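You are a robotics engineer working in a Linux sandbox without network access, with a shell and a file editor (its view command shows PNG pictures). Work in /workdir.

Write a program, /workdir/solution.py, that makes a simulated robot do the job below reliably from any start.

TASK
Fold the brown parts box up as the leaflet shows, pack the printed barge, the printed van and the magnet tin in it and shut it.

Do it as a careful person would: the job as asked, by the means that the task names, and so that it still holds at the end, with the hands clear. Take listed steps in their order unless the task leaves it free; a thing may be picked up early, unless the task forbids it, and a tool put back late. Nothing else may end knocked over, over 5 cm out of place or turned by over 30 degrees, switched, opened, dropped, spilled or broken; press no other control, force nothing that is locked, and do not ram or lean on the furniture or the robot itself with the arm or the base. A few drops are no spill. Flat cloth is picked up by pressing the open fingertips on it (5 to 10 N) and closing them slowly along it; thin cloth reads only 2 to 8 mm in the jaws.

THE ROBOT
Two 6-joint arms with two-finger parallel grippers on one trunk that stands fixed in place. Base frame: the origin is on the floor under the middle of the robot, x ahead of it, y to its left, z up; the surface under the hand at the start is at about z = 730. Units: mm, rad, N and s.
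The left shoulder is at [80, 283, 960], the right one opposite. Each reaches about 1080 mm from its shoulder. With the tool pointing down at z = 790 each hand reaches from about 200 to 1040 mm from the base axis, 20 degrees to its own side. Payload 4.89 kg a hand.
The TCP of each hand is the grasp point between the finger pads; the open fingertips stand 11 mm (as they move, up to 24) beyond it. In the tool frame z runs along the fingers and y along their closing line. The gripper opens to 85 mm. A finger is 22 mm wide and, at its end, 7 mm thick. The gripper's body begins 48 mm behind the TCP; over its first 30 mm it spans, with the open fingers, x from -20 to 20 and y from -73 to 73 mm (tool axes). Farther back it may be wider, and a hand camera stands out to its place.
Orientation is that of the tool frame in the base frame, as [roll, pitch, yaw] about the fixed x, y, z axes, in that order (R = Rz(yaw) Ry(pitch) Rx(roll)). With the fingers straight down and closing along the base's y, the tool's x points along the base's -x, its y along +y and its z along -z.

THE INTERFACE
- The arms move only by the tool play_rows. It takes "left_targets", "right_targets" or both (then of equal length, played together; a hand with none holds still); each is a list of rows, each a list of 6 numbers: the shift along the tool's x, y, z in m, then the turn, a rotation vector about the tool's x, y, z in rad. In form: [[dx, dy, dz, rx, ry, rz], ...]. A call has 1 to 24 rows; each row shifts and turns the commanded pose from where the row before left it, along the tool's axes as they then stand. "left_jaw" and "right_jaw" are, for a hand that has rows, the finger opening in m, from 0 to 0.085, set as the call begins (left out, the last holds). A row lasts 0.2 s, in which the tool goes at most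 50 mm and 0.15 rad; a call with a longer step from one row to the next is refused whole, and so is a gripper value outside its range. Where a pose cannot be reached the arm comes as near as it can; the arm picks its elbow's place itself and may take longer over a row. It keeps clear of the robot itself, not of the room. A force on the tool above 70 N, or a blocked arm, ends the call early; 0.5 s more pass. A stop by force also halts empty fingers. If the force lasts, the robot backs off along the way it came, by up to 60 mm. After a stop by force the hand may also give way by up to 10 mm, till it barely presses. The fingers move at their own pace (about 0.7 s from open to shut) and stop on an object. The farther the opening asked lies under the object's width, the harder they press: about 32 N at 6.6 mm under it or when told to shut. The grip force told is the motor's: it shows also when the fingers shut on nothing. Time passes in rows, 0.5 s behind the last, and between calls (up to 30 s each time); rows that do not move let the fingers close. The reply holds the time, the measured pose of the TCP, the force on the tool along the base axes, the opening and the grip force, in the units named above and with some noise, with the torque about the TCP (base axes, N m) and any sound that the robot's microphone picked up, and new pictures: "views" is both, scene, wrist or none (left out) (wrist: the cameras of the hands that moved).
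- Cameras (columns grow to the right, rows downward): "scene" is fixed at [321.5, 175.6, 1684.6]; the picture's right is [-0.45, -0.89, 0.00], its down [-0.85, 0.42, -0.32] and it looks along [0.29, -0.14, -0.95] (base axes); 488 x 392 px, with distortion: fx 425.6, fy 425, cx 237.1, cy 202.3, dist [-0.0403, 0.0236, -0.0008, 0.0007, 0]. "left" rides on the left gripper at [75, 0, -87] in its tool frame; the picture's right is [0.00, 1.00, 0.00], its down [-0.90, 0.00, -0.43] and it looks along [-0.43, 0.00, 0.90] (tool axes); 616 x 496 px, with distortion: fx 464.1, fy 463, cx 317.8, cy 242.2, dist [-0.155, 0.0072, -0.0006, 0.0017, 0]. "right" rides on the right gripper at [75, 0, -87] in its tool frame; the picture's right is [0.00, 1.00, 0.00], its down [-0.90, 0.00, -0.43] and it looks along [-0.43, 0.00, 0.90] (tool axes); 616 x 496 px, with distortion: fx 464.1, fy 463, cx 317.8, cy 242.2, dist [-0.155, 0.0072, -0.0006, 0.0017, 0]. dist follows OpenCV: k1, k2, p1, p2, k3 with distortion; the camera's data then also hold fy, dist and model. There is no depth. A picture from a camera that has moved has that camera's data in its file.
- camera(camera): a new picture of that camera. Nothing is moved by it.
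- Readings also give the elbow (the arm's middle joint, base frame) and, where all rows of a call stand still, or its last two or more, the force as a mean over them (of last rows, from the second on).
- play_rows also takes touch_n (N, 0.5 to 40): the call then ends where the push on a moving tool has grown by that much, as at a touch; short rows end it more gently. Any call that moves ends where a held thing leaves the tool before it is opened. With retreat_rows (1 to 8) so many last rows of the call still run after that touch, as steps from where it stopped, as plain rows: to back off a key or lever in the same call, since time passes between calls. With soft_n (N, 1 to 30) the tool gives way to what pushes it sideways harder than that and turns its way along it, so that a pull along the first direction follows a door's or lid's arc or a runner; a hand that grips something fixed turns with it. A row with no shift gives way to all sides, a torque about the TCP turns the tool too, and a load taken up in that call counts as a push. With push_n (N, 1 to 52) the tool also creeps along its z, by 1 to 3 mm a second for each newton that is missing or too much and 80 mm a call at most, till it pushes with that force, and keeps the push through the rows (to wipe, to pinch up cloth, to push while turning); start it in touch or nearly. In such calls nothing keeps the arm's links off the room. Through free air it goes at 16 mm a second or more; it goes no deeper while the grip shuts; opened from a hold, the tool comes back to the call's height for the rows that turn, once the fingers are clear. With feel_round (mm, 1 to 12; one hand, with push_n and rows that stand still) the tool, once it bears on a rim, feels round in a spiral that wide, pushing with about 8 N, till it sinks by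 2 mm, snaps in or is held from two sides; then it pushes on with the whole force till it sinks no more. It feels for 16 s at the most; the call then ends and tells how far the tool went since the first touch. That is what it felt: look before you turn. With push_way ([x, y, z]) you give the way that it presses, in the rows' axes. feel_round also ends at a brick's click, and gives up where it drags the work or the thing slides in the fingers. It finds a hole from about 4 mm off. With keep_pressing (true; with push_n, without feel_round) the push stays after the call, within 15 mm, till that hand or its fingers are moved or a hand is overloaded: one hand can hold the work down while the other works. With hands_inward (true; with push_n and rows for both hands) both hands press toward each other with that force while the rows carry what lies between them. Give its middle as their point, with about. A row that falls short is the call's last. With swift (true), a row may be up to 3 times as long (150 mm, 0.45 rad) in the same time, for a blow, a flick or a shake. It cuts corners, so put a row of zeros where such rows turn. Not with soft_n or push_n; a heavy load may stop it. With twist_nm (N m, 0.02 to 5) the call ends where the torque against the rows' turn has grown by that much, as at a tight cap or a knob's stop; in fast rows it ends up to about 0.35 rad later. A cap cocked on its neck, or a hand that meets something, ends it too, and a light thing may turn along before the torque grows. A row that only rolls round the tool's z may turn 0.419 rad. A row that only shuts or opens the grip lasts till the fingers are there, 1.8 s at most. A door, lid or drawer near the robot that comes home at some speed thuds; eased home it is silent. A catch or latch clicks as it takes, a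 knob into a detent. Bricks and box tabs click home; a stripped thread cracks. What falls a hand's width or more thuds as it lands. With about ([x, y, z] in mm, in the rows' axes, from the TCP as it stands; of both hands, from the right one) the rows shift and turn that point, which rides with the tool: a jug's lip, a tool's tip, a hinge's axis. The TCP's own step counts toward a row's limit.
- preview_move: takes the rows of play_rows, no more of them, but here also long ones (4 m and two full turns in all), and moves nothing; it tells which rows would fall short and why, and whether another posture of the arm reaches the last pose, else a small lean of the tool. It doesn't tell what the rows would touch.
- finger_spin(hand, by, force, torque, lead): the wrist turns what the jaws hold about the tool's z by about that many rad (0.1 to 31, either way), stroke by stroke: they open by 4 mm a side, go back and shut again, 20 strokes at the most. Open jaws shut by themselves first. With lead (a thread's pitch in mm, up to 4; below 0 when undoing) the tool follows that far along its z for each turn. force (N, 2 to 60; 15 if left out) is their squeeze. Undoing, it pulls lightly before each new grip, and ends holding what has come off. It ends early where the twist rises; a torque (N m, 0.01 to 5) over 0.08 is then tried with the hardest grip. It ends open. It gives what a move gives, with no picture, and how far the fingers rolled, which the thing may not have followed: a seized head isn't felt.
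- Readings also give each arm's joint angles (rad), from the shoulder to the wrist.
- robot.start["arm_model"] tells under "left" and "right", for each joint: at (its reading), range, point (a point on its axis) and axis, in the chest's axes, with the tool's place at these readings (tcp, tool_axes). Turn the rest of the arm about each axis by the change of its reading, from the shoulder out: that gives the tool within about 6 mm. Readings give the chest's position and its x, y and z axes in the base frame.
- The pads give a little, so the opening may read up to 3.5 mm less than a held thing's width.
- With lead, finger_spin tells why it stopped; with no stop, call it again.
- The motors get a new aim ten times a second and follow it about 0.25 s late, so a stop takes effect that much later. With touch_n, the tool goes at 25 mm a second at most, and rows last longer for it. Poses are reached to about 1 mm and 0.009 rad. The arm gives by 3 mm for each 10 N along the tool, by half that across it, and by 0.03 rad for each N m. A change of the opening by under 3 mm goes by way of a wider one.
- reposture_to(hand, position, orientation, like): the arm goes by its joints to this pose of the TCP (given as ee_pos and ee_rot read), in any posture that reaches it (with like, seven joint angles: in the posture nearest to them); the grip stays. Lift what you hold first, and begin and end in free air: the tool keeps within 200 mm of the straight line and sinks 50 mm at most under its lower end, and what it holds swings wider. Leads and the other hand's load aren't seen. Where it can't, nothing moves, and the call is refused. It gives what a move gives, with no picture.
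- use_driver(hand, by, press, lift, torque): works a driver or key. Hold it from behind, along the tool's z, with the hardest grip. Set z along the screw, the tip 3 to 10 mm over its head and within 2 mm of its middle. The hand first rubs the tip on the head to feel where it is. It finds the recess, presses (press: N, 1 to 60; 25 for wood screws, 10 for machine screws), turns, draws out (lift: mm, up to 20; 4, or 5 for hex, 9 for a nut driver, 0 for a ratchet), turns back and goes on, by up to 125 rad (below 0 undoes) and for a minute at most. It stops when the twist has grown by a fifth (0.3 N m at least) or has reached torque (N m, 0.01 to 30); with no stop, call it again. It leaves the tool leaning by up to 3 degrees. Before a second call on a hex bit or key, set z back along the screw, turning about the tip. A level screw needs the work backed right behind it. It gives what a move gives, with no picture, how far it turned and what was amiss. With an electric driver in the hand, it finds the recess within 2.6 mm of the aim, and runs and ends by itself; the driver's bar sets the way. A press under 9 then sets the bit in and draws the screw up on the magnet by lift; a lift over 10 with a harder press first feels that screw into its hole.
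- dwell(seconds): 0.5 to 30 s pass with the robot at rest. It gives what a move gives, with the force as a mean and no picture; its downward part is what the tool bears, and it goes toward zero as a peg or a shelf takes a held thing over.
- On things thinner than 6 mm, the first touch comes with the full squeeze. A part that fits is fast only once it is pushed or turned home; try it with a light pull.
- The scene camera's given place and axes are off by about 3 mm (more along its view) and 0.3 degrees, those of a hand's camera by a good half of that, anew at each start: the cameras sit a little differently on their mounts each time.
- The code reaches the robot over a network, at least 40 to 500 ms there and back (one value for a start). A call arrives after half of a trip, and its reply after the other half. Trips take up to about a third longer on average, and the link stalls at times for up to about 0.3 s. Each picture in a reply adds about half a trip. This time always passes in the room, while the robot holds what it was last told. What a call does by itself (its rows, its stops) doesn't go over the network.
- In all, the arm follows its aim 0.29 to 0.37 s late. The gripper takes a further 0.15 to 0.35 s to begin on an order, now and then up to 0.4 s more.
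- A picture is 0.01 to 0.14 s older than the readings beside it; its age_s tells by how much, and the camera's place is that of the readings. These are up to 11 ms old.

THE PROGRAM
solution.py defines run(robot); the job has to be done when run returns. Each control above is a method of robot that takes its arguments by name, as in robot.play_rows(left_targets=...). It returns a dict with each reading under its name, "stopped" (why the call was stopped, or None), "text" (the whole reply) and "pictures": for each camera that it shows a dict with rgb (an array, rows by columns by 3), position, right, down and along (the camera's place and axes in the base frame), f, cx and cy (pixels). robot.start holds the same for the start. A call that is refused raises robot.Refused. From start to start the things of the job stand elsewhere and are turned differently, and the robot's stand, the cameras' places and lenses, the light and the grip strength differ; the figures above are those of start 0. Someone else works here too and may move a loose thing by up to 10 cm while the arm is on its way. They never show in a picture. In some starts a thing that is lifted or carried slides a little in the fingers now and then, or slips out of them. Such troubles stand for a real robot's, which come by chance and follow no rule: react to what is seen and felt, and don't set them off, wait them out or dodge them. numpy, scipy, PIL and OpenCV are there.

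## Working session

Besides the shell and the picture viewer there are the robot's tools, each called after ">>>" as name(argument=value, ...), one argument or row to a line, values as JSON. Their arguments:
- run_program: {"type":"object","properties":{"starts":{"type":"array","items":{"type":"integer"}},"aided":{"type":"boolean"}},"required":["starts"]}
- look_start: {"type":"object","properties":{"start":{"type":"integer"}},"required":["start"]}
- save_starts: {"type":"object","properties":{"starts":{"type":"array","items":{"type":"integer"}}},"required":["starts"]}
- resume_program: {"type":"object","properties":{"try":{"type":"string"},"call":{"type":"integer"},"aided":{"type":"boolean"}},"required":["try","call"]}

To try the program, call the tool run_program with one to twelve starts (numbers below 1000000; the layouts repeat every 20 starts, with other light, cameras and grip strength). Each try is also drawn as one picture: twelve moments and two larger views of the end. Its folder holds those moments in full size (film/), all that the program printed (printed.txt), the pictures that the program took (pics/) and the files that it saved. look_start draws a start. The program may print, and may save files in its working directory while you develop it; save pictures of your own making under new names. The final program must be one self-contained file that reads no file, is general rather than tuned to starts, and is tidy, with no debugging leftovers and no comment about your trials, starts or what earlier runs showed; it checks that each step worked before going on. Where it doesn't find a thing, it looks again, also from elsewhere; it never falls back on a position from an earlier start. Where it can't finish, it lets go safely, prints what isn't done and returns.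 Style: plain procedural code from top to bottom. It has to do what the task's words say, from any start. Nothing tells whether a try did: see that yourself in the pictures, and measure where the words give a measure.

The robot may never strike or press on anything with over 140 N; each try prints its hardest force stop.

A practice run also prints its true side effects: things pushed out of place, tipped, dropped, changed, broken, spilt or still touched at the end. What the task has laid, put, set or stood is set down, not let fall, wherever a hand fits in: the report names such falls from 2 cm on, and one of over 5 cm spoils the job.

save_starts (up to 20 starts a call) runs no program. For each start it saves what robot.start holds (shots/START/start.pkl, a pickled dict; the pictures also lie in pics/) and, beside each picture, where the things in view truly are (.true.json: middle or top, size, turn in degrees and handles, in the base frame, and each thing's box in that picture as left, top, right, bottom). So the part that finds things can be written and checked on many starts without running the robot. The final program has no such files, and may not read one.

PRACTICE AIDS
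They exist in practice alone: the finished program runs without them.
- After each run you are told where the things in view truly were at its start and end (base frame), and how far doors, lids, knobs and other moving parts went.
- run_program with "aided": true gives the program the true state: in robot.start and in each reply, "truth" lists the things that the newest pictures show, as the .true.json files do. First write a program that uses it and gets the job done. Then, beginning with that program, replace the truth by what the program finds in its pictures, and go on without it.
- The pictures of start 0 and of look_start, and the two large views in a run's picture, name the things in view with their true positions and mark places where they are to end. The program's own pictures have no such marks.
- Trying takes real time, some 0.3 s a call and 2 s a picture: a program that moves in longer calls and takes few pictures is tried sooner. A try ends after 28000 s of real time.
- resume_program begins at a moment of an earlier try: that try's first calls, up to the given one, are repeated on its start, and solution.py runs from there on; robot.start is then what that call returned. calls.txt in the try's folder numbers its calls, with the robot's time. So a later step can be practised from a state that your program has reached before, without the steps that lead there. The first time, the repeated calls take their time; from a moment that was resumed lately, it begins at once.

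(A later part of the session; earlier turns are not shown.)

>>> run_program(
  starts=[38,28,31,37,30,25,26,39,21,22,24,33],
  aided=true,
)

```text
start 38: the program ran to its end; ended at 429 s after 142 calls; force stops 0; side effects: none; picture: runs/043_start38/film.png
truly, at the start (base frame, mm): brown parts box middle [600.0, 47.0, 731.0], turned 127.0 degrees; printed barge middle [402.0, 156.0, 739.0], turned -113.0 degrees; brown parts box inside top [599.0, 46.0, 733.0], turned 127.0 degrees; printed van middle [821.0, 76.0, 739.0], turned 130.0 degrees; magnet tin middle [940.0, 43.0, 738.0], turned -134.0 degrees; parts box leaflet middle [886.0, 314.0, 863.0], turned -45.0 degrees; brown parts box right front ear middle [607.0, 183.0, 731.0], turned to -0.0 degrees (shut 90.0, open 0.0); brown parts box left back ear middle [595.0, -86.0, 731.0], turned to 0.0 degrees (shut 90.0, open 0.0); brown parts box left side middle [662.0, -36.0, 731.0], turned to -0.0 degrees (shut 90.0, open 0.0); brown parts box left lid wing middle [523.0, -127.0, 731.0], turned to 0.0 degrees (shut 90.0, open 0.0); brown parts box inner wall middle [709.0, 129.0, 731.0], turned to 0.0 degrees (shut 90.0, open 0.0); brown parts box wall top middle [688.0, 113.0, 731.0], turned to -0.0 degrees (shut 90.0, open 0.0); brown parts box right side middle [538.0, 131.0, 731.0], turned to -0.0 degrees (shut 90.0, open 0.0); brown parts box left front ear middle [732.0, 16.0, 731.0], turned to -0.0 degrees (shut 90.0, open 0.0); brown parts box front wall middle [667.0, 98.0, 731.0], turned to -0.0 degrees (shut 90.0, open 0.0); yellow tray middle [976.0, -262.0, 742.0], turned -45.0 degrees
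truly, at the end (base frame, mm): brown parts box middle [618.0, 58.0, 732.0], turned 127.0 degrees; printed barge middle [402.0, 156.0, 739.0], turned -113.0 degrees; brown parts box inside top [616.0, 57.0, 733.0], turned 127.0 degrees; printed van middle [821.0, 76.0, 739.0], turned 130.0 degrees; magnet tin middle [940.0, 43.0, 738.0], turned -134.0 degrees; brown parts box wall top middle [664.0, 93.0, 777.0], turned to 87.9 degrees (shut 90.0, open 0.0); brown parts box inner wall middle [661.0, 91.0, 755.0], turned to 91.2 degrees (shut 90.0, open 0.0); brown parts box front wall middle [667.0, 95.0, 754.0], turned to 89.4 degrees (shut 90.0, open 0.0); brown parts box left front ear middle [696.0, 51.0, 754.0], turned to 89.6 degrees (shut 90.0, open 0.0); brown parts box right front ear middle [633.0, 135.0, 754.0], turned to 89.6 degrees (shut 90.0, open 0.0); brown parts box back wall middle [550.0, 7.0, 732.0], turned to 0.1 degrees (shut 90.0, open 0.0); brown parts box left side middle [666.0, -7.0, 754.0], turned to 90.1 degrees (shut 90.0, open 0.0); brown parts box right side middle [569.0, 123.0, 754.0], turned to 90.4 degrees (shut 90.0, open 0.0); brown parts box lid middle [487.0, -40.0, 732.0], turned to -0.1 degrees (shut 90.0, open 0.0); brown parts box left back ear middle [604.0, -22.0, 754.0], turned to 87.6 degrees (shut 90.0, open 0.0); brown parts box right back ear middle [536.0, 67.0, 754.0], turned to 85.8 degrees (shut 90.0, open 0.0)
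truly, parts that move: brown parts box right front ear turns from 90 (shut) to 0 (open) degrees: -0 at the start, -50.5 to 163 on the way, 89.6 at the end; brown parts box left back ear turns from 90 (shut) to 0 (open) degrees: 0 at the start, -57.2 to 162.8 on the way, 87.6 at the end; brown parts box left side turns from 90 (shut) to 0 (open) degrees: -0 at the start, -0 to 154.1 on the way, 90.1 at the end; brown parts box left lid wing turns from 90 (shut) to 0 (open) degrees: 0 at the start, 0 to 0 on the way, -0 at the end; brown parts box inner wall turns from 90 (shut) to 0 (open) degrees: 0 at the start, 0 to 100.5 on the way, 91.2 at the end; brown parts box wall top turns from 90 (shut) to 0 (open) degrees: -0 at the start, -0 to 98.4 on the way, 87.9 at the end; brown parts box right side turns from 90 (shut) to 0 (open) degrees: -0 at the start, -0 to 152.1 on the way, 90.4 at the end; brown parts box left front ear turns from 90 (shut) to 0 (open) degrees: -0 at the start, -57.3 to 158.5 on the way, 89.6 at the end
fold_front: the right arm fell short
   let_go()
    ~~~~~~^^
  File "solution.py", line 1682, in let_go
    glide(hand, backed(state.aim[hand], 90), 10)
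    ~~~~~^^^^^^^^^^^^^^^^^^^^^^^^^^^^^^^^^^^^^^^
  File "solution.py", line 856, in glide
    raise Trouble(f'the {hand} arm fell short')
<run_path>.Trouble: the right arm fell short

start 28: the program ran to its end; ended at 491 s after 167 calls; force stops 0; side effects: none; picture: runs/043_start28/film.png
truly, at the start (base frame, mm): brown parts box middle [626.0, -57.0, 731.0], turned -31.0 degrees; printed barge middle [440.0, 83.0, 739.0], turned -97.0 degrees; brown parts box inside top [627.0, -55.0, 733.0], turned -31.0 degrees; printed van middle [789.0, -259.0, 739.0], turned -179.0 degrees; magnet tin middle [808.0, -132.0, 738.0], turned -107.0 degrees; brown parts box right front ear middle [671.0, -185.0, 731.0], turned to -0.0 degrees (shut 90.0, open 0.0); brown parts box left lid wing middle [631.0, 133.0, 731.0], turned to 0.0 degrees (shut 90.0, open 0.0); brown parts box left back ear middle [580.0, 68.0, 731.0], turned to 0.0 degrees (shut 90.0, open 0.0); brown parts box inner wall middle [557.0, -173.0, 731.0], turned to 0.0 degrees (shut 90.0, open 0.0); brown parts box wall top middle [570.0, -151.0, 731.0], turned to -0.0 degrees (shut 90.0, open 0.0); brown parts box left side middle [537.0, -3.0, 731.0], turned to 0.0 degrees (shut 90.0, open 0.0); brown parts box front wall middle [583.0, -129.0, 731.0], turned to -0.0 degrees (shut 90.0, open 0.0); brown parts box lid middle [710.0, 83.0, 731.0], turned to -0.0 degrees (shut 90.0, open 0.0); brown parts box back wall middle [670.0, 15.0, 731.0], turned to -0.0 degrees (shut 90.0, open 0.0); brown parts box right side middle [716.0, -110.0, 731.0], turned to 0.0 degrees (shut 90.0, open 0.0); brown parts box lid flap middle [749.0, 147.0, 731.0], turned to 0.0 degrees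 (shut 90.0, open 0.0)
truly, at the end (base frame, mm): brown parts box middle [618.0, -37.0, 732.0], turned -33.0 degrees; printed barge middle [440.0, 83.0, 739.0], turned -97.0 degrees; brown parts box inside top [618.0, -35.0, 733.0], turned -33.0 degrees; printed van middle [789.0, -259.0, 739.0], turned -179.0 degrees; magnet tin middle [808.0, -132.0, 738.0], turned -107.0 degrees; brown parts box wall top middle [585.0, -86.0, 776.0], turned to 95.1 degrees (shut 90.0, open 0.0); brown parts box right back ear middle [696.0, -18.0, 753.0], turned to 89.2 degrees (shut 90.0, open 0.0); brown parts box left back ear middle [604.0, 43.0, 753.0], turned to 89.1 degrees (shut 90.0, open 0.0); brown parts box right side middle [685.0, -81.0, 754.0], turned to 91.6 degrees (shut 90.0, open 0.0); brown parts box inner wall middle [587.0, -83.0, 754.0], turned to 85.3 degrees (shut 90.0, open 0.0); brown parts box left side middle [550.0, 8.0, 754.0], turned to 91.7 degrees (shut 90.0, open 0.0); brown parts box front wall middle [584.0, -88.0, 754.0], turned to 89.4 degrees (shut 90.0, open 0.0); brown parts box right front ear middle [629.0, -114.0, 753.0], turned to 89.6 degrees (shut 90.0, open 0.0); brown parts box back wall middle [664.0, 34.0, 732.0], turned to -0.1 degrees (shut 90.0, open 0.0); brown parts box left front ear middle [542.0, -57.0, 753.0], turned to 89.6 degrees (shut 90.0, open 0.0); brown parts box lid middle [707.0, 100.0, 732.0], turned to 0.0 degrees (shut 90.0, open 0.0)
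truly, parts that move: brown parts box right front ear turns from 90 (shut) to 0 (open) degrees: -0 at the start, -53.5 to 164 on the way, 89.6 at the end; brown parts box left lid wing turns from 90 (shut) to 0 (open) degrees: 0 at the start, 0 to 0.1 on the way, 0.1 at the end; brown parts box left back ear turns from 90 (shut) to 0 (open) degrees: 0 at the start, -57.8 to 165.9 on the way, 89.1 at the end; brown parts box inner wall turns from 90 (shut) to 0 (open) degrees: 0 at the start, 0 to 139.5 on the way, 85.3 at the end; brown parts box wall top turns from 90 (shut) to 0 (open) degrees: -0 at the start, -0 to 95.2 on the way, 95.1 at the end; brown parts box left side turns from 90 (shut) to 0 (open) degrees: 0 at the start, 0 to 154.3 on the way, 91.7 at the end; brown parts box front wall turns from 90 (shut) to 0 (open) degrees: -0 at the start, -0.2 to 90.9 on the way, 89.4 at the end; brown parts box lid turns from 90 (shut) to 0 (open) degrees: -0 at the start, -0.2 to -0 on the way, 0 at the end

start 31: the program ran to its end; ended at 467 s after 165 calls; force stops 0; side effects: none; picture: runs/043_start31/film.png
truly, at the start (base frame, mm): brown parts box middle [629.0, 71.0, 731.0], turned -70.0 degrees; printed barge middle [549.0, 279.0, 739.0], turned -166.0 degrees; brown parts box inside top [631.0, 72.0, 733.0], turned -70.0 degrees; printed van middle [761.0, -141.0, 739.0], turned 179.0 degrees; magnet tin middle [927.0, -118.0, 738.0], turned -22.0 degrees; brown parts box left back ear middle [673.0, 197.0, 731.0], turned to 0.0 degrees (shut 90.0, open 0.0); brown parts box left side middle [594.0, 169.0, 731.0], turned to 0.0 degrees (shut 90.0, open 0.0); brown parts box left lid wing middle [754.0, 215.0,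 731.0], turned to 0.0 degrees (shut 90.0, open 0.0); brown parts box back wall middle [709.0, 100.0, 731.0], turned to -0.0 degrees (shut 90.0, open 0.0); parts box leaflet middle [919.0, 303.0, 863.0], turned -47.0 degrees; brown parts box right front ear middle [583.0, -56.0, 731.0], turned to -0.0 degrees (shut 90.0, open 0.0); brown parts box left front ear middle [513.0, 140.0, 731.0], turned to -0.0 degrees (shut 90.0, open 0.0); brown parts box lid middle [783.0, 126.0, 731.0], turned to -0.0 degrees (shut 90.0, open 0.0); brown parts box lid flap middle [853.0, 152.0, 731.0], turned to 0.0 degrees (shut 90.0, open 0.0); brown parts box right side middle [665.0, -27.0, 731.0], turned to 0.0 degrees (shut 90.0, open 0.0); brown parts box inner wall middle [502.0, 26.0, 731.0], turned to 0.0 degrees (shut 90.0, open 0.0)
truly, at the end (base frame, mm): brown parts box middle [614.0, 55.0, 732.0], turned -69.0 degrees; printed barge middle [549.0, 279.0, 739.0], turned -166.0 degrees; brown parts box inside top [616.0, 55.0, 733.0], turned -69.0 degrees; printed van middle [761.0, -141.0, 739.0], turned 179.0 degrees; magnet tin middle [927.0, -118.0, 738.0], turned -22.0 degrees; brown parts box wall top middle [560.0, 33.0, 776.0], turned to 95.1 degrees (shut 90.0, open 0.0); brown parts box right back ear middle [692.0, 25.0, 754.0], turned to 83.1 degrees (shut 90.0, open 0.0); brown parts box right side middle [644.0, -21.0, 754.0], turned to 90.3 degrees (shut 90.0, open 0.0); brown parts box left back ear middle [650.0, 129.0, 754.0], turned to 85.0 degrees (shut 90.0, open 0.0); brown parts box inner wall middle [563.0, 35.0, 754.0], turned to 85.3 degrees (shut 90.0, open 0.0); brown parts box front wall middle [556.0, 32.0, 754.0], turned to 89.4 degrees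 (shut 90.0, open 0.0); brown parts box left side middle [584.0, 131.0, 754.0], turned to 90.1 degrees (shut 90.0, open 0.0); brown parts box back wall middle [692.0, 85.0, 732.0], turned to 0.0 degrees (shut 90.0, open 0.0); brown parts box lid middle [766.0, 114.0, 732.0], turned to -0.1 degrees (shut 90.0, open 0.0); brown parts box right lid wing middle [803.0, 28.0, 732.0], turned to 0.0 degrees (shut 90.0, open 0.0); brown parts box left lid wing middle [734.0, 202.0, 732.0], turned to 0.0 degrees (shut 90.0, open 0.0)
truly, parts that move: brown parts box left back ear turns from 90 (shut) to 0 (open) degrees: 0 at the start, -42.5 to 160.5 on the way, 85 at the end; brown parts box left side turns from 90 (shut) to 0 (open) degrees: 0 at the start, 0 to 150 on the way, 90.1 at the end; brown parts box left lid wing turns from 90 (shut) to 0 (open) degrees: 0 at the start, 0 to 0 on the way, 0 at the end; brown parts box back wall turns from 90 (shut) to 0 (open) degrees: -0 at the start, -0.8 to 1.2 on the way, 0 at the end; brown parts box right front ear turns from 90 (shut) to 0 (open) degrees: -0 at the start, -61.1 to 162 on the way, 89.6 at the end; brown parts box left front ear turns from 90 (shut) to 0 (open) degrees: -0 at the start, -42.5 to 167.7 on the way, 89.6 at the end; brown parts box lid turns from 90 (shut) to 0 (open) degrees: -0 at the start, -0.2 to -0 on the way, -0.1 at the end; brown parts box lid flap turns from 90 (shut) to 0 (open) degrees: 0 at the start, 0 to 0 on the way, -0 at the end

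start 37: the program ran to its end; ended at 569 s after 171 calls; force stops 0; side effects: none; picture: runs/043_start37/film.png
truly, at the start (base frame, mm): brown parts box middle [555.0, -34.0, 731.0], turned -37.0 degrees; printed barge middle [416.0, 135.0, 739.0], turned -168.0 degrees; brown parts box inside top [556.0, -32.0, 733.0], turned -37.0 degrees; printed van middle [740.0, -65.0, 739.0], turned -167.0 degrees; magnet tin middle [818.0, 21.0, 738.0], turned -101.0 degrees; parts box leaflet middle [873.0, 267.0, 863.0], turned -48.0 degrees; brown parts box right front ear middle [585.0, -166.0, 731.0], turned to -0.0 degrees (shut 90.0, open 0.0); brown parts box right side middle [638.0, -97.0, 731.0], turned to 0.0 degrees (shut 90.0, open 0.0); brown parts box lid flap middle [700.0, 155.0, 731.0], turned to 0.0 degrees (shut 90.0, open 0.0); brown parts box left lid wing middle [582.0, 155.0, 731.0], turned to 0.0 degrees (shut 90.0, open 0.0); brown parts box right back ear middle [689.0, -30.0, 731.0], turned to 0.0 degrees (shut 90.0, open 0.0); brown parts box lid middle [654.0, 96.0, 731.0], turned to -0.0 degrees (shut 90.0, open 0.0); brown parts box front wall middle [504.0, -101.0, 731.0], turned to -0.0 degrees (shut 90.0, open 0.0); brown parts box wall top middle [489.0, -121.0, 731.0], turned to -0.0 degrees (shut 90.0, open 0.0); brown parts box inner wall middle [473.0, -142.0, 731.0], turned to -0.0 degrees (shut 90.0, open 0.0); brown parts box right lid wing middle [730.0, 41.0, 731.0], turned to 0.0 degrees (shut 90.0, open 0.0)
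truly, at the end (base frame, mm): brown parts box middle [589.0, 1.0, 731.0], turned -38.0 degrees; printed barge middle [416.0, 135.0, 739.0], turned -168.0 degrees; brown parts box inside top [590.0, 2.0, 733.0], turned -38.0 degrees; printed van middle [787.0, -81.0, 739.0], turned -168.0 degrees; magnet tin middle [818.0, 21.0, 738.0], turned -101.0 degrees; brown parts box wall top middle [553.0, -45.0, 777.0], turned to 79.7 degrees (shut 90.0, open 0.0); brown parts box right side middle [653.0, -49.0, 754.0], turned to 90.5 degrees (shut 90.0, open 0.0); brown parts box right back ear middle [669.0, 13.0, 754.0], turned to 88.5 degrees (shut 90.0, open 0.0); brown parts box inner wall middle [556.0, -42.0, 756.0], turned to 99.2 degrees (shut 90.0, open 0.0); brown parts box front wall middle [551.0, -48.0, 754.0], turned to 89.5 degrees (shut 90.0, open 0.0); brown parts box left back ear middle [581.0, 81.0, 753.0], turned to 88.4 degrees (shut 90.0, open 0.0); brown parts box left side middle [525.0, 50.0, 754.0], turned to 91.7 degrees (shut 90.0, open 0.0); brown parts box back wall middle [641.0, 67.0, 732.0], turned to 0.1 degrees (shut 90.0, open 0.0); brown parts box lid middle [689.0, 130.0, 732.0], turned to -0.2 degrees (shut 90.0, open 0.0); brown parts box right lid wing middle [765.0, 75.0, 732.0], turned to 0.0 degrees (shut 90.0, open 0.0); brown parts box left lid wing middle [617.0, 189.0, 732.0], turned to 0.0 degrees (shut 90.0, open 0.0)
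truly, parts that move: brown parts box right front ear turns from 90 (shut) to 0 (open) degrees: -0 at the start, -49.6 to 163.3 on the way, 89.6 at the end; brown parts box right side turns from 90 (shut) to 0 (open) degrees: 0 at the start, 0 to 152 on the way, 90.5 at the end; brown parts box lid flap turns from 90 (shut) to 0 (open) degrees: 0 at the start, 0 to 0 on the way, 0 at the end; brown parts box left lid wing turns from 90 (shut) to 0 (open) degrees: 0 at the start, 0 to 0 on the way, 0 at the end; brown parts box right back ear turns from 90 (shut) to 0 (open) degrees: 0 at the start, -49.6 to 164.2 on the way, 88.5 at the end; brown parts box lid turns from 90 (shut) to 0 (open) degrees: -0 at the start, -0.3 to -0 on the way, -0.2 at the end; brown parts box front wall turns from 90 (shut) to 0 (open) degrees: -0 at the start, -0.1 to 89.9 on the way, 89.5 at the end; brown parts box wall top turns from 90 (shut) to 0 (open) degrees: -0 at the start, -0 to 89.6 on the way, 79.7 at the end

start 30: the program ran to its end; ended at 618 s after 216 calls; force stops 0; side effects: none; picture: runs/043_start30/film.png
truly, at the start (base frame, mm): brown parts box middle [593.0, 105.0, 731.0], turned 13.0 degrees; printed barge middle [396.0, 168.0, 739.0], turned -114.0 degrees; brown parts box inside top [593.0, 106.0, 733.0], turned 13.0 degrees; printed van middle [754.0, -138.0, 739.0], turned 134.0 degrees; magnet tin middle [766.0, -24.0, 738.0], turned 137.0 degrees; brown parts box inner wall middle [624.0, -28.0, 731.0], turned to 0.0 degrees (shut 90.0, open 0.0); brown parts box wall top middle [619.0, -3.0, 731.0], turned to -0.0 degrees (shut 90.0, open 0.0); brown parts box front wall middle [613.0, 22.0, 731.0], turned to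 -0.0 degrees (shut 90.0, open 0.0); brown parts box left front ear middle [512.0, -4.0, 731.0], turned to -0.0 degrees (shut 90.0, open 0.0); brown parts box right front ear middle [715.0, 44.0, 731.0], turned to -0.0 degrees (shut 90.0, open 0.0); brown parts box right lid wing middle [647.0, 287.0, 731.0], turned to 0.0 degrees (shut 90.0, open 0.0); parts box leaflet middle [857.0, 328.0, 863.0], turned -49.0 degrees; brown parts box lid middle [556.0, 264.0, 731.0], turned to -0.0 degrees (shut 90.0, open 0.0); brown parts box right back ear middle [676.0, 210.0, 731.0], turned to 0.0 degrees (shut 90.0, open 0.0); brown parts box lid flap middle [539.0, 336.0, 731.0], turned to 0.0 degrees (shut 90.0, open 0.0); brown parts box back wall middle [574.0, 187.0, 731.0], turned to -0.0 degrees (shut 90.0, open 0.0)
truly, at the end (base frame, mm): brown parts box middle [606.0, 102.0, 732.0], turned 13.0 degrees; printed barge middle [396.0, 168.0, 739.0], turned -114.0 degrees; brown parts box inside top [606.0, 104.0, 733.0], turned 13.0 degrees; printed van middle [754.0, -138.0, 739.0], turned 134.0 degrees; magnet tin middle [766.0, -24.0, 738.0], turned 137.0 degrees; brown parts box wall top middle [619.0, 45.0, 777.0], turned to 90.3 degrees (shut 90.0, open 0.0); brown parts box inner wall middle [618.0, 48.0, 754.0], turned to 88.8 degrees (shut 90.0, open 0.0); brown parts box front wall middle [620.0, 42.0, 754.0], turned to 89.4 degrees (shut 90.0, open 0.0); brown parts box right side middle [685.0, 119.0, 754.0], turned to 91.6 degrees (shut 90.0, open 0.0); brown parts box right back ear middle [648.0, 172.0, 753.0], turned to 87.1 degrees (shut 90.0, open 0.0); brown parts box left side middle [527.0, 84.0, 754.0], turned to 91.4 degrees (shut 90.0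, open 0.0); brown parts box left back ear middle [539.0, 148.0, 753.0], turned to 87.5 degrees (shut 90.0, open 0.0); brown parts box back wall middle [588.0, 184.0, 732.0], turned to -0.1 degrees (shut 90.0, open 0.0); brown parts box lid middle [571.0, 261.0, 732.0], turned to -0.0 degrees (shut 90.0, open 0.0); brown parts box right lid wing middle [662.0, 284.0, 732.0], turned to 0.0 degrees (shut 90.0, open 0.0); brown parts box left lid wing middle [479.0, 244.0, 732.0], turned to -0.0 degrees (shut 90.0, open 0.0)
truly, parts that move: brown parts box inner wall turns from 90 (shut) to 0 (open) degrees: 0 at the start, 0 to 138.1 on the way, 88.8 at the end; brown parts box wall top turns from 90 (shut) to 0 (open) degrees: -0 at the start, -0 to 91.9 on the way, 90.3 at the end; brown parts box front wall turns from 90 (shut) to 0 (open) degrees: -0 at the start, -0 to 90.9 on the way, 89.4 at the end; brown parts box left front ear turns from 90 (shut) to 0 (open) degrees: -0 at the start, -60 to 164.5 on the way, 89.7 at the end; brown parts box right front ear turns from 90 (shut) to 0 (open) degrees: -0 at the start, -59.8 to 164.2 on the way, 88.6 at the end; brown parts box right lid wing turns from 90 (shut) to 0 (open) degrees: 0 at the start, 0 to 0 on the way, 0 at the end; brown parts box lid turns from 90 (shut) to 0 (open) degrees: -0 at the start, -0.5 to -0 on the way, -0 at the end; brown parts box right back ear turns from 90 (shut) to 0 (open) degrees: 0 at the start, -59.8 to 162.3 on the way, 87.1 at the end
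fold_front: the jaws do not go over the front wall

start 25: the program ran to its end; ended at 406 s after 148 calls; force stops 0; side effects: none; picture: runs/043_start25/film.png
truly, at the start (base frame, mm): brown parts box middle [593.0, 63.0, 731.0], turned -80.0 degrees; printed barge middle [465.0, 215.0, 739.0], turned -133.0 degrees; brown parts box inside top [594.0, 64.0, 733.0], turned -80.0 degrees; printed van middle [744.0, -90.0, 739.0], turned 139.0 degrees; magnet tin middle [872.0, -106.0, 738.0], turned 98.0 degrees; brown parts box right side middle [610.0, -39.0, 731.0], turned to 0.0 degrees (shut 90.0, open 0.0); brown parts box left back ear middle [658.0, 180.0, 731.0], turned to 0.0 degrees (shut 90.0, open 0.0); brown parts box right front ear middle [524.0, -54.0, 731.0], turned to -0.0 degrees (shut 90.0, open 0.0); parts box leaflet middle [856.0, 361.0, 863.0], turned -48.0 degrees; brown parts box left lid wing middle [741.0, 183.0, 731.0], turned to 0.0 degrees (shut 90.0, open 0.0); brown parts box left side middle [576.0, 166.0, 731.0], turned to 0.0 degrees (shut 90.0, open 0.0); brown parts box right back ear middle [692.0, -25.0, 731.0], turned to 0.0 degrees (shut 90.0, open 0.0); brown parts box back wall middle [676.0, 77.0, 731.0], turned to -0.0 degrees (shut 90.0, open 0.0); brown parts box lid middle [754.0, 90.0, 731.0], turned to -0.0 degrees (shut 90.0, open 0.0); brown parts box left front ear middle [490.0, 152.0, 731.0], turned to -0.0 degrees (shut 90.0, open 0.0); brown parts box right lid wing middle [772.0, -2.0, 731.0], turned to 0.0 degrees (shut 90.0, open 0.0)
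truly, at the end (base frame, mm): brown parts box middle [597.0, 63.0, 732.0], turned -81.0 degrees; printed barge middle [465.0, 215.0, 739.0], turned -133.0 degrees; brown parts box inside top [599.0, 63.0, 733.0], turned -81.0 degrees; printed van middle [744.0, -90.0, 739.0], turned 139.0 degrees; magnet tin middle [872.0, -106.0, 738.0], turned 98.0 degrees; brown parts box wall top middle [540.0, 53.0, 777.0], turned to 81.2 degrees (shut 90.0, open 0.0); brown parts box right back ear middle [665.0, 18.0, 753.0], turned to 86.5 degrees (shut 90.0, open 0.0); brown parts box right side middle [610.0, -17.0, 754.0], turned to 91.7 degrees (shut 90.0, open 0.0); brown parts box left back ear middle [647.0, 128.0, 754.0], turned to 86.6 degrees (shut 90.0, open 0.0); brown parts box inner wall middle [543.0, 54.0, 755.0], turned to 97.8 degrees (shut 90.0, open 0.0); brown parts box front wall middle [536.0, 53.0, 754.0], turned to 89.4 degrees (shut 90.0, open 0.0); brown parts box left side middle [584.0, 143.0, 754.0], turned to 90.0 degrees (shut 90.0, open 0.0); brown parts box back wall middle [680.0, 77.0, 732.0], turned to 0.1 degrees (shut 90.0, open 0.0); brown parts box lid middle [758.0, 90.0, 732.0], turned to -0.1 degrees (shut 90.0, open 0.0); brown parts box right lid wing middle [776.0, -2.0, 732.0], turned to -0.0 degrees (shut 90.0, open 0.0); brown parts box left lid wing middle [746.0, 182.0, 732.0], turned to -0.0 degrees (shut 90.0, open 0.0)
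truly, parts that move: brown parts box right side turns from 90 (shut) to 0 (open) degrees: 0 at the start, 0 to 153.9 on the way, 91.7 at the end; brown parts box left back ear turns from 90 (shut) to 0 (open) degrees: 0 at the start, -44.5 to 165 on the way, 86.6 at the end; brown parts box right front ear turns from 90 (shut) to 0 (open) degrees: -0 at the start, -56.5 to 164.8 on the way, 89.6 at the end; brown parts box left lid wing turns from 90 (shut) to 0 (open) degrees: 0 at the start, 0 to 0 on the way, -0 at the end; brown parts box left side turns from 90 (shut) to 0 (open) degrees: 0 at the start, 0 to 150.6 on the way, 90 at the end; brown parts box right back ear turns from 90 (shut) to 0 (open) degrees: 0 at the start, -56.4 to 162.3 on the way, 86.5 at the end; brown parts box back wall turns from 90 (shut) to 0 (open) degrees: -0 at the start, -0 to 0.7 on the way, 0.1 at the end; brown parts box lid turns from 90 (shut) to 0 (open) degrees: -0 at the start, -0.2 to -0 on the way, -0.1 at the end

start 26: the program ran to its end; ended at 414 s after 145 calls; force stops 0; side effects: order box is still touched; order box inner is still touched; picture: runs/043_start26/film.png
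truly, at the start (base frame, mm): brown parts box middle [600.0, -71.0, 731.0], turned -22.0 degrees; printed barge middle [479.0, 138.0, 739.0], turned 132.0 degrees; brown parts box inside top [601.0, -69.0, 733.0], turned -22.0 degrees; printed van middle [800.0, -114.0, 739.0], turned -150.0 degrees; magnet tin middle [759.0, -343.0, 738.0], turned -76.0 degrees; brown parts box left lid wing middle [576.0, 118.0, 731.0], turned to 0.0 degrees (shut 90.0, open 0.0); brown parts box left back ear middle [536.0, 46.0, 731.0], turned to 0.0 degrees (shut 90.0, open 0.0); brown parts box lid middle [662.0, 80.0, 731.0], turned to -0.0 degrees (shut 90.0, open 0.0); brown parts box lid flap middle [690.0, 149.0, 731.0], turned to 0.0 degrees (shut 90.0, open 0.0); brown parts box back wall middle [632.0, 7.0, 731.0], turned to -0.0 degrees (shut 90.0, open 0.0); brown parts box left side middle [504.0, -31.0, 731.0], turned to 0.0 degrees (shut 90.0, open 0.0); brown parts box inner wall middle [549.0, -196.0, 731.0], turned to 0.0 degrees (shut 90.0, open 0.0); brown parts box wall top middle [559.0, -173.0, 731.0], turned to -0.0 degrees (shut 90.0, open 0.0); brown parts box front wall middle [568.0, -149.0, 731.0], turned to -0.0 degrees (shut 90.0, open 0.0); brown parts box right lid wing middle [749.0, 48.0, 731.0], turned to 0.0 degrees (shut 90.0, open 0.0); parts box leaflet middle [860.0, 228.0, 863.0], turned -46.0 degrees
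truly, at the end (base frame, mm): brown parts box middle [606.0, -92.0, 731.0], turned -22.0 degrees; printed barge middle [479.0, 138.0, 739.0], turned 132.0 degrees; brown parts box inside top [607.0, -91.0, 733.0], turned -22.0 degrees; printed van middle [800.0, -114.0, 739.0], turned -150.0 degrees; magnet tin middle [759.0, -343.0, 738.0], turned -76.0 degrees; brown parts box inner wall middle [586.0, -143.0, 758.0], turned to 121.7 degrees (shut 90.0, open 0.0); brown parts box front wall middle [584.0, -149.0, 754.0], turned to 90.7 degrees (shut 90.0, open 0.0); brown parts box wall top middle [585.0, -146.0, 778.0], turned to 57.5 degrees (shut 90.0, open 0.0); brown parts box left front ear middle [536.0, -127.0, 753.0], turned to 90.0 degrees (shut 90.0, open 0.0); brown parts box right front ear middle [633.0, -166.0, 753.0], turned to 90.0 degrees (shut 90.0, open 0.0); brown parts box left side middle [532.0, -62.0, 754.0], turned to 92.0 degrees (shut 90.0, open 0.0); brown parts box right side middle [682.0, -123.0, 754.0], turned to 91.0 degrees (shut 90.0, open 0.0); brown parts box left back ear middle [577.0, -18.0, 753.0], turned to 90.3 degrees (shut 90.0, open 0.0); brown parts box right back ear middle [680.0, -58.0, 753.0], turned to 87.7 degrees (shut 90.0, open 0.0); brown parts box back wall middle [638.0, -14.0, 732.0], turned to 0.2 degrees (shut 90.0, open 0.0); brown parts box lid middle [668.0, 59.0, 732.0], turned to -0.2 degrees (shut 90.0, open 0.0)
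truly, parts that move: brown parts box left lid wing turns from 90 (shut) to 0 (open) degrees: 0 at the start, 0 to 0 on the way, -0 at the end; brown parts box left back ear turns from 90 (shut) to 0 (open) degrees: 0 at the start, -59.5 to 167.7 on the way, 90.3 at the end; brown parts box lid turns from 90 (shut) to 0 (open) degrees: -0 at the start, -0.2 to -0 on the way, -0.2 at the end; brown parts box lid flap turns from 90 (shut) to 0 (open) degrees: 0 at the start, 0 to 0 on the way, -0 at the end; brown parts box back wall turns from 90 (shut) to 0 (open) degrees: -0 at the start, -0 to 4.7 on the way, 0.2 at the end; brown parts box left side turns from 90 (shut) to 0 (open) degrees: 0 at the start, 0 to 154.8 on the way, 92 at the end; brown parts box inner wall turns from 90 (shut) to 0 (open) degrees: 0 at the start, 0 to 136.5 on the way, 121.7 at the end; brown parts box wall top turns from 90 (shut) to 0 (open) degrees: -0 at the start, -0 to 57.5 on the way, 57.5 at the end
fold_front: the left arm fell short
    let_go()
    ~~~~~~^^
  File "solution.py", line 1682, in let_go
    glide(hand, backed(state.aim[hand], 90), 10)
    ~~~~~^^^^^^^^^^^^^^^^^^^^^^^^^^^^^^^^^^^^^^^
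  File "solution.py", line 856, in glide
    raise Trouble(f'the {hand} arm fell short')
<run_path>.Trouble: the left arm fell short

start 39: the program ran to its end; ended at 520 s after 172 calls; force stops 0; side effects: order barge on the floor; order box is still touched; order box inner is still touched; order barge was dropped, not set down; picture: runs/043_start39/film.png
truly, at the start (base frame, mm): brown parts box middle [726.0, 23.0, 731.0], turned 53.0 degrees; printed barge middle [433.0, 63.0, 739.0], turned -16.0 degrees; brown parts box inside top [725.0, 24.0, 733.0], turned 53.0 degrees; printed van middle [821.0, -201.0, 739.0], turned -77.0 degrees; magnet tin middle [701.0, -188.0, 738.0], turned 65.0 degrees; brown parts box right lid wing middle [649.0, 197.0, 731.0], turned to 0.0 degrees (shut 90.0, open 0.0); parts box leaflet middle [880.0, 278.0, 863.0], turned -42.0 degrees; brown parts box right back ear middle [721.0, 157.0, 731.0], turned to 0.0 degrees (shut 90.0, open 0.0); brown parts box lid middle [595.0, 120.0, 731.0], turned to -0.0 degrees (shut 90.0, open 0.0); brown parts box lid flap middle [535.0, 165.0, 731.0], turned to 0.0 degrees (shut 90.0, open 0.0); brown parts box back wall middle [659.0, 73.0, 731.0], turned to -0.0 degrees (shut 90.0, open 0.0); brown parts box right side middle [788.0, 107.0, 731.0], turned to 0.0 degrees (shut 90.0, open 0.0); brown parts box left lid wing middle [537.0, 47.0, 731.0], turned to 0.0 degrees (shut 90.0, open 0.0); brown parts box right front ear middle [858.0, 55.0, 731.0], turned to -0.0 degrees (shut 90.0, open 0.0); brown parts box left back ear middle [597.0, -11.0, 731.0], turned to 0.0 degrees (shut 90.0, open 0.0); brown parts box front wall middle [794.0,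 -27.0, 731.0], turned to -0.0 degrees (shut 90.0, open 0.0)
truly, at the end (base frame, mm): brown parts box middle [679.0, 22.0, 731.0], turned 52.0 degrees; brown parts box inside top [678.0, 24.0, 733.0], turned 52.0 degrees; printed van middle [821.0, -201.0, 739.0], turned -77.0 degrees; magnet tin middle [701.0, -188.0, 738.0], turned 65.0 degrees; brown parts box inner wall middle [722.0, -12.0, 758.0], turned to 121.3 degrees (shut 90.0, open 0.0); brown parts box front wall middle [727.0, -16.0, 754.0], turned to 90.7 degrees (shut 90.0, open 0.0); brown parts box wall top middle [725.0, -14.0, 778.0], turned to 56.8 degrees (shut 90.0, open 0.0); brown parts box right front ear middle [757.0, 27.0, 753.0], turned to 90.0 degrees (shut 90.0, open 0.0); brown parts box left front ear middle [692.0, -55.0, 753.0], turned to 90.0 degrees (shut 90.0, open 0.0); brown parts box right side middle [729.0, 86.0, 754.0], turned to 92.0 degrees (shut 90.0, open 0.0); brown parts box left side middle [629.0, -41.0, 754.0], turned to 92.0 degrees (shut 90.0, open 0.0); brown parts box left back ear middle [599.0, 16.0, 753.0], turned to 89.1 degrees (shut 90.0, open 0.0); brown parts box right back ear middle [666.0, 104.0, 753.0], turned to 84.6 degrees (shut 90.0, open 0.0); brown parts box back wall middle [613.0, 75.0, 731.0], turned to 0.1 degrees (shut 90.0, open 0.0); brown parts box lid middle [551.0, 124.0, 732.0], turned to -0.0 degrees (shut 90.0, open 0.0); brown parts box left lid wing middle [491.0, 52.0, 732.0], turned to 0.0 degrees (shut 90.0, open 0.0)
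truly, parts that move: brown parts box right lid wing turns from 90 (shut) to 0 (open) degrees: 0 at the start, 0 to 0 on the way, 0 at the end; brown parts box right back ear turns from 90 (shut) to 0 (open) degrees: 0 at the start, -56.2 to 159 on the way, 84.6 at the end; brown parts box lid turns from 90 (shut) to 0 (open) degrees: -0 at the start, -0.2 to -0 on the way, -0 at the end; brown parts box lid flap turns from 90 (shut) to 0 (open) degrees: 0 at the start, 0 to 0 on the way, -0 at the end; brown parts box back wall turns from 90 (shut) to 0 (open) degrees: -0 at the start, -0 to 2.2 on the way, 0.1 at the end; brown parts box right side turns from 90 (shut) to 0 (open) degrees: 0 at the start, 0 to 153.8 on the way, 92 at the end; brown parts box left lid wing turns from 90 (shut) to 0 (open) degrees: 0 at the start, 0 to 0 on the way, 0 at the end; brown parts box right front ear turns from 90 (shut) to 0 (open) degrees: -0 at the start, -56.3 to 164.9 on the way, 90 at the end
fold_front: the left arm fell short
    let_go()
    ~~~~~~^^
  File "solution.py", line 1682, in let_go
    glide(hand, backed(state.aim[hand], 90), 10)
    ~~~~~^^^^^^^^^^^^^^^^^^^^^^^^^^^^^^^^^^^^^^^
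  File "solution.py", line 856, in glide
    raise Trouble(f'the {hand} arm fell short')
<run_path>.Trouble: the left arm fell short

start 21: the program ran to its end; ended at 503 s after 151 calls; force stops 0; side effects: none; picture: runs/043_start21/film.png
truly, at the start (base frame, mm): brown parts box middle [558.0, -9.0, 731.0], turned -46.0 degrees; printed barge middle [360.0, 94.0, 739.0], turned 172.0 degrees; brown parts box inside top [559.0, -7.0, 733.0], turned -46.0 degrees; printed van middle [674.0, -198.0, 739.0], turned -97.0 degrees; magnet tin middle [844.0, -260.0, 738.0], turned -115.0 degrees; brown parts box right front ear middle [568.0, -144.0, 731.0], turned to -0.0 degrees (shut 90.0, open 0.0); brown parts box left back ear middle [546.0, 124.0, 731.0], turned to 0.0 degrees (shut 90.0, open 0.0); brown parts box left lid wing middle [613.0, 174.0, 731.0], turned to 0.0 degrees (shut 90.0, open 0.0); brown parts box left side middle [486.0, 66.0, 731.0], turned to 0.0 degrees (shut 90.0, open 0.0); brown parts box back wall middle [619.0, 50.0, 731.0], turned to -0.0 degrees (shut 90.0, open 0.0); brown parts box lid middle [676.0, 105.0, 731.0], turned to -0.0 degrees (shut 90.0, open 0.0); brown parts box inner wall middle [460.0, -103.0, 731.0], turned to 0.0 degrees (shut 90.0, open 0.0); brown parts box right side middle [630.0, -83.0, 731.0], turned to 0.0 degrees (shut 90.0, open 0.0); brown parts box wall top middle [479.0, -85.0, 731.0], turned to -0.0 degrees (shut 90.0, open 0.0); brown parts box lid flap middle [729.0, 157.0, 731.0], turned to 0.0 degrees (shut 90.0, open 0.0); brown parts box left front ear middle [423.0, 6.0, 731.0], turned to -0.0 degrees (shut 90.0, open 0.0)
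truly, at the end (base frame, mm): brown parts box middle [553.0, -24.0, 731.0], turned -46.0 degrees; printed barge middle [360.0, 94.0, 739.0], turned 172.0 degrees; brown parts box inside top [554.0, -22.0, 733.0], turned -46.0 degrees; printed van middle [674.0, -198.0, 739.0], turned -97.0 degrees; magnet tin middle [844.0, -260.0, 738.0], turned -115.0 degrees; brown parts box left back ear middle [556.0, 57.0, 754.0], turned to 89.0 degrees (shut 90.0, open 0.0); brown parts box back wall middle [613.0, 35.0, 732.0], turned to 0.1 degrees (shut 90.0, open 0.0); brown parts box right back ear middle [635.0, -22.0, 754.0], turned to 86.6 degrees (shut 90.0, open 0.0); brown parts box lid middle [670.0, 91.0, 732.0], turned to -0.1 degrees (shut 90.0, open 0.0); brown parts box left side middle [496.0, 35.0, 754.0], turned to 90.4 degrees (shut 90.0, open 0.0); brown parts box left lid wing middle [606.0, 159.0, 732.0], turned to -0.0 degrees (shut 90.0, open 0.0); brown parts box right side middle [610.0, -82.0, 754.0], turned to 90.4 degrees (shut 90.0, open 0.0); brown parts box right lid wing middle [737.0, 26.0, 732.0], turned to -0.0 degrees (shut 90.0, open 0.0); brown parts box lid flap middle [723.0, 143.0, 732.0], turned to -0.0 degrees (shut 90.0, open 0.0); brown parts box inner wall middle [495.0, -80.0, 788.0], turned to 71.8 degrees (shut 90.0, open 0.0); brown parts box left front ear middle [474.0, -27.0, 754.0], turned to 88.9 degrees (shut 90.0, open 0.0)
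truly, parts that move: brown parts box right front ear turns from 90 (shut) to 0 (open) degrees: -0 at the start, -58.3 to 162.5 on the way, 87.4 at the end; brown parts box left back ear turns from 90 (shut) to 0 (open) degrees: 0 at the start, -48.3 to 165.7 on the way, 89 at the end; brown parts box left lid wing turns from 90 (shut) to 0 (open) degrees: 0 at the start, 0 to 0 on the way, -0 at the end; brown parts box left side turns from 90 (shut) to 0 (open) degrees: 0 at the start, 0 to 151.6 on the way, 90.4 at the end; brown parts box back wall turns from 90 (shut) to 0 (open) degrees: -0 at the start, -0 to 0.4 on the way, 0.1 at the end; brown parts box lid turns from 90 (shut) to 0 (open) degrees: -0 at the start, -0.2 to -0 on the way, -0.1 at the end; brown parts box inner wall turns from 90 (shut) to 0 (open) degrees: 0 at the start, 0 to 134.5 on the way, 71.8 at the end; brown parts box right side turns from 90 (shut) to 0 (open) degrees: 0 at the start, 0 to 154.4 on the way, 90.4 at the end
fold_front: INJECTED ('at_inner_wall', 1, 'roll_front')
fold_front: the left hand cannot look there
fold_front: the left hand cannot look there
in begin
    if not see_box(look_from(roles.worker, placed(np.array(views)))):
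                   ~~~~~~~~~^^^^^^^^^^^^^^^^^^^^^^^^^^^^^^^^^^^^^^^
  File "solution.py", line 997, in look_from
    raise Trouble(f'the {hand} hand cannot look there')
<run_path>.Trouble: the left hand cannot look there

start 22: the program ran to its end; ended at 850 s after 336 calls; force stops 0; side effects: none; picture: runs/043_start22/film.png
truly, at the start (base frame, mm): brown parts box middle [553.0, -80.0, 731.0], turned -48.0 degrees; printed barge middle [508.0, 214.0, 739.0], turned -103.0 degrees; brown parts box inside top [554.0, -78.0, 733.0], turned -48.0 degrees; printed van middle [780.0, -126.0, 739.0], turned -110.0 degrees; magnet tin middle [693.0, -239.0, 738.0], turned -47.0 degrees; parts box leaflet middle [777.0, 238.0, 863.0], turned -31.0 degrees; brown parts box left lid wing middle [614.0, 101.0, 731.0], turned to 0.0 degrees (shut 90.0, open 0.0); brown parts box left back ear middle [546.0, 54.0, 731.0], turned to 0.0 degrees (shut 90.0, open 0.0); brown parts box lid flap middle [730.0, 79.0, 731.0], turned to 0.0 degrees (shut 90.0, open 0.0); brown parts box lid middle [675.0, 29.0, 731.0], turned to -0.0 degrees (shut 90.0, open 0.0); brown parts box right front ear middle [558.0, -215.0, 731.0], turned to -0.0 degrees (shut 90.0, open 0.0); brown parts box back wall middle [616.0, -23.0, 731.0], turned to -0.0 degrees (shut 90.0, open 0.0); brown parts box left side middle [484.0, -2.0, 731.0], turned to 0.0 degrees (shut 90.0, open 0.0); brown parts box right side middle [623.0, -157.0, 731.0], turned to 0.0 degrees (shut 90.0, open 0.0); brown parts box right lid wing middle [739.0, -39.0, 731.0], turned to 0.0 degrees (shut 90.0, open 0.0); yellow tray middle [940.0, -368.0, 742.0], turned -45.0 degrees
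truly, at the end (base frame, mm): brown parts box middle [552.0, -76.0, 733.0], turned -87.0 degrees; printed barge middle [508.0, 214.0, 739.0], turned -103.0 degrees; brown parts box inside top [554.0, -76.0, 735.0], turned -87.0 degrees; printed van middle [790.0, -134.0, 739.0], turned -107.0 degrees; magnet tin middle [693.0, -239.0, 738.0], turned -47.0 degrees; brown parts box wall top middle [493.0, -79.0, 777.0], turned to 76.0 degrees (shut 90.0, open 0.0); brown parts box left back ear middle [608.0, -17.0, 757.0], turned to 86.7 degrees (shut 90.0, open 0.0); brown parts box left side middle [547.0, 5.0, 756.0], turned to 91.6 degrees (shut 90.0, open 0.0); brown parts box right back ear middle [614.0, -128.0, 757.0], turned to 87.3 degrees (shut 90.0, open 0.0); brown parts box inner wall middle [497.0, -79.0, 756.0], turned to 102.8 degrees (shut 90.0, open 0.0); brown parts box front wall middle [490.0, -80.0, 754.0], turned to 89.6 degrees (shut 90.0, open 0.0); brown parts box left front ear middle [491.0, -27.0, 753.0], turned to 89.6 degrees (shut 90.0, open 0.0); brown parts box right side middle [556.0, -157.0, 756.0], turned to 91.4 degrees (shut 90.0, open 0.0); brown parts box back wall middle [636.0, -71.0, 736.0], turned to 2.3 degrees (shut 90.0, open 0.0); brown parts box right front ear middle [497.0, -132.0, 753.0], turned to 89.6 degrees (shut 90.0, open 0.0); brown parts box lid middle [715.0, -67.0, 744.0], turned to 2.3 degrees (shut 90.0, open 0.0)
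truly, parts that move: brown parts box left lid wing turns from 90 (shut) to 0 (open) degrees: 0 at the start, 0 to 1.4 on the way, 1.4 at the end; brown parts box left back ear turns from 90 (shut) to 0 (open) degrees: 0 at the start, -65.1 to 163.3 on the way, 86.7 at the end; brown parts box lid flap turns from 90 (shut) to 0 (open) degrees: 0 at the start, 0 to 0.3 on the way, 0.3 at the end; brown parts box lid turns from 90 (shut) to 0 (open) degrees: -0 at the start, -0.3 to 3.2 on the way, 2.3 at the end; brown parts box right front ear turns from 90 (shut) to 0 (open) degrees: -0 at the start, -57.1 to 162.8 on the way, 89.6 at the end; brown parts box back wall turns from 90 (shut) to 0 (open) degrees: -0 at the start, -0.7 to 4.8 on the way, 2.3 at the end; brown parts box left side turns from 90 (shut) to 0 (open) degrees: 0 at the start, 0 to 156.5 on the way, 91.6 at the end; brown parts box right side turns from 90 (shut) to 0 (open) degrees: 0 at the start, 0 to 154.1 on the way, 91.4 at the end
fold_front: INJECTED ('at_inner_wall', 1, 'roll_front')
fold_front: the front wall did not stay folded

start 24: the program ran to its end; ended at 437 s after 137 calls; force stops 0; side effects: none; picture: runs/043_start24/film.png
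truly, at the start (base frame, mm): brown parts box middle [579.0, -155.0, 731.0], turned -36.0 degrees; printed barge middle [545.0, 154.0, 739.0], turned -21.0 degrees; brown parts box inside top [580.0, -153.0, 733.0], turned -36.0 degrees; printed van middle [738.0, -257.0, 739.0], turned -53.0 degrees; magnet tin middle [832.0, -190.0, 738.0], turned 49.0 degrees; brown parts box left lid wing middle [601.0, 34.0, 731.0], turned to 0.0 degrees (shut 90.0, open 0.0); brown parts box right front ear middle [612.0, -286.0, 731.0], turned to -0.0 degrees (shut 90.0, open 0.0); brown parts box lid flap middle [719.0, 38.0, 731.0], turned to 0.0 degrees (shut 90.0, open 0.0); parts box leaflet middle [892.0, 181.0, 863.0], turned -42.0 degrees; brown parts box left back ear middle [544.0, -26.0, 731.0], turned to 0.0 degrees (shut 90.0, open 0.0); brown parts box lid middle [675.0, -23.0, 731.0], turned to -0.0 degrees (shut 90.0, open 0.0); brown parts box inner wall middle [499.0, -264.0, 731.0], turned to -0.0 degrees (shut 90.0, open 0.0); brown parts box wall top middle [514.0, -244.0, 731.0], turned to -0.0 degrees (shut 90.0, open 0.0); brown parts box front wall middle [530.0, -223.0, 731.0], turned to -0.0 degrees (shut 90.0, open 0.0); brown parts box right side middle [664.0, -216.0, 731.0], turned to 0.0 degrees (shut 90.0, open 0.0); brown parts box back wall middle [629.0, -87.0, 731.0], turned to -0.0 degrees (shut 90.0, open 0.0)
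truly, at the end (base frame, mm): brown parts box middle [636.0, -111.0, 731.0], turned -36.0 degrees; printed barge middle [545.0, 154.0, 739.0], turned -21.0 degrees; brown parts box inside top [637.0, -110.0, 733.0], turned -36.0 degrees; printed van middle [822.0, -301.0, 739.0], turned -60.0 degrees; magnet tin middle [832.0, -190.0, 738.0], turned 49.0 degrees; brown parts box back wall middle [686.0, -43.0, 732.0], turned to 0.1 degrees (shut 90.0, open 0.0); brown parts box left back ear middle [625.0, -31.0, 754.0], turned to 89.2 degrees (shut 90.0, open 0.0); brown parts box right back ear middle [716.0, -96.0, 753.0], turned to 86.7 degrees (shut 90.0, open 0.0); brown parts box inner wall middle [588.0, -176.0, 788.0], turned to 72.4 degrees (shut 90.0, open 0.0); brown parts box left side middle [570.0, -63.0, 754.0], turned to 90.4 degrees (shut 90.0, open 0.0); brown parts box right side middle [701.0, -159.0, 754.0], turned to 91.7 degrees (shut 90.0, open 0.0); brown parts box wall top middle [580.0, -186.0, 768.0], turned to 7.9 degrees (shut 90.0, open 0.0); brown parts box front wall middle [590.0, -173.0, 749.0], turned to 48.9 degrees (shut 90.0, open 0.0); brown parts box left front ear middle [558.0, -127.0, 754.0], turned to 88.1 degrees (shut 90.0, open 0.0); brown parts box lid middle [732.0, 20.0, 732.0], turned to -0.1 degrees (shut 90.0, open 0.0); brown parts box right front ear middle [643.0, -190.0, 753.0], turned to 88.4 degrees (shut 90.0, open 0.0)
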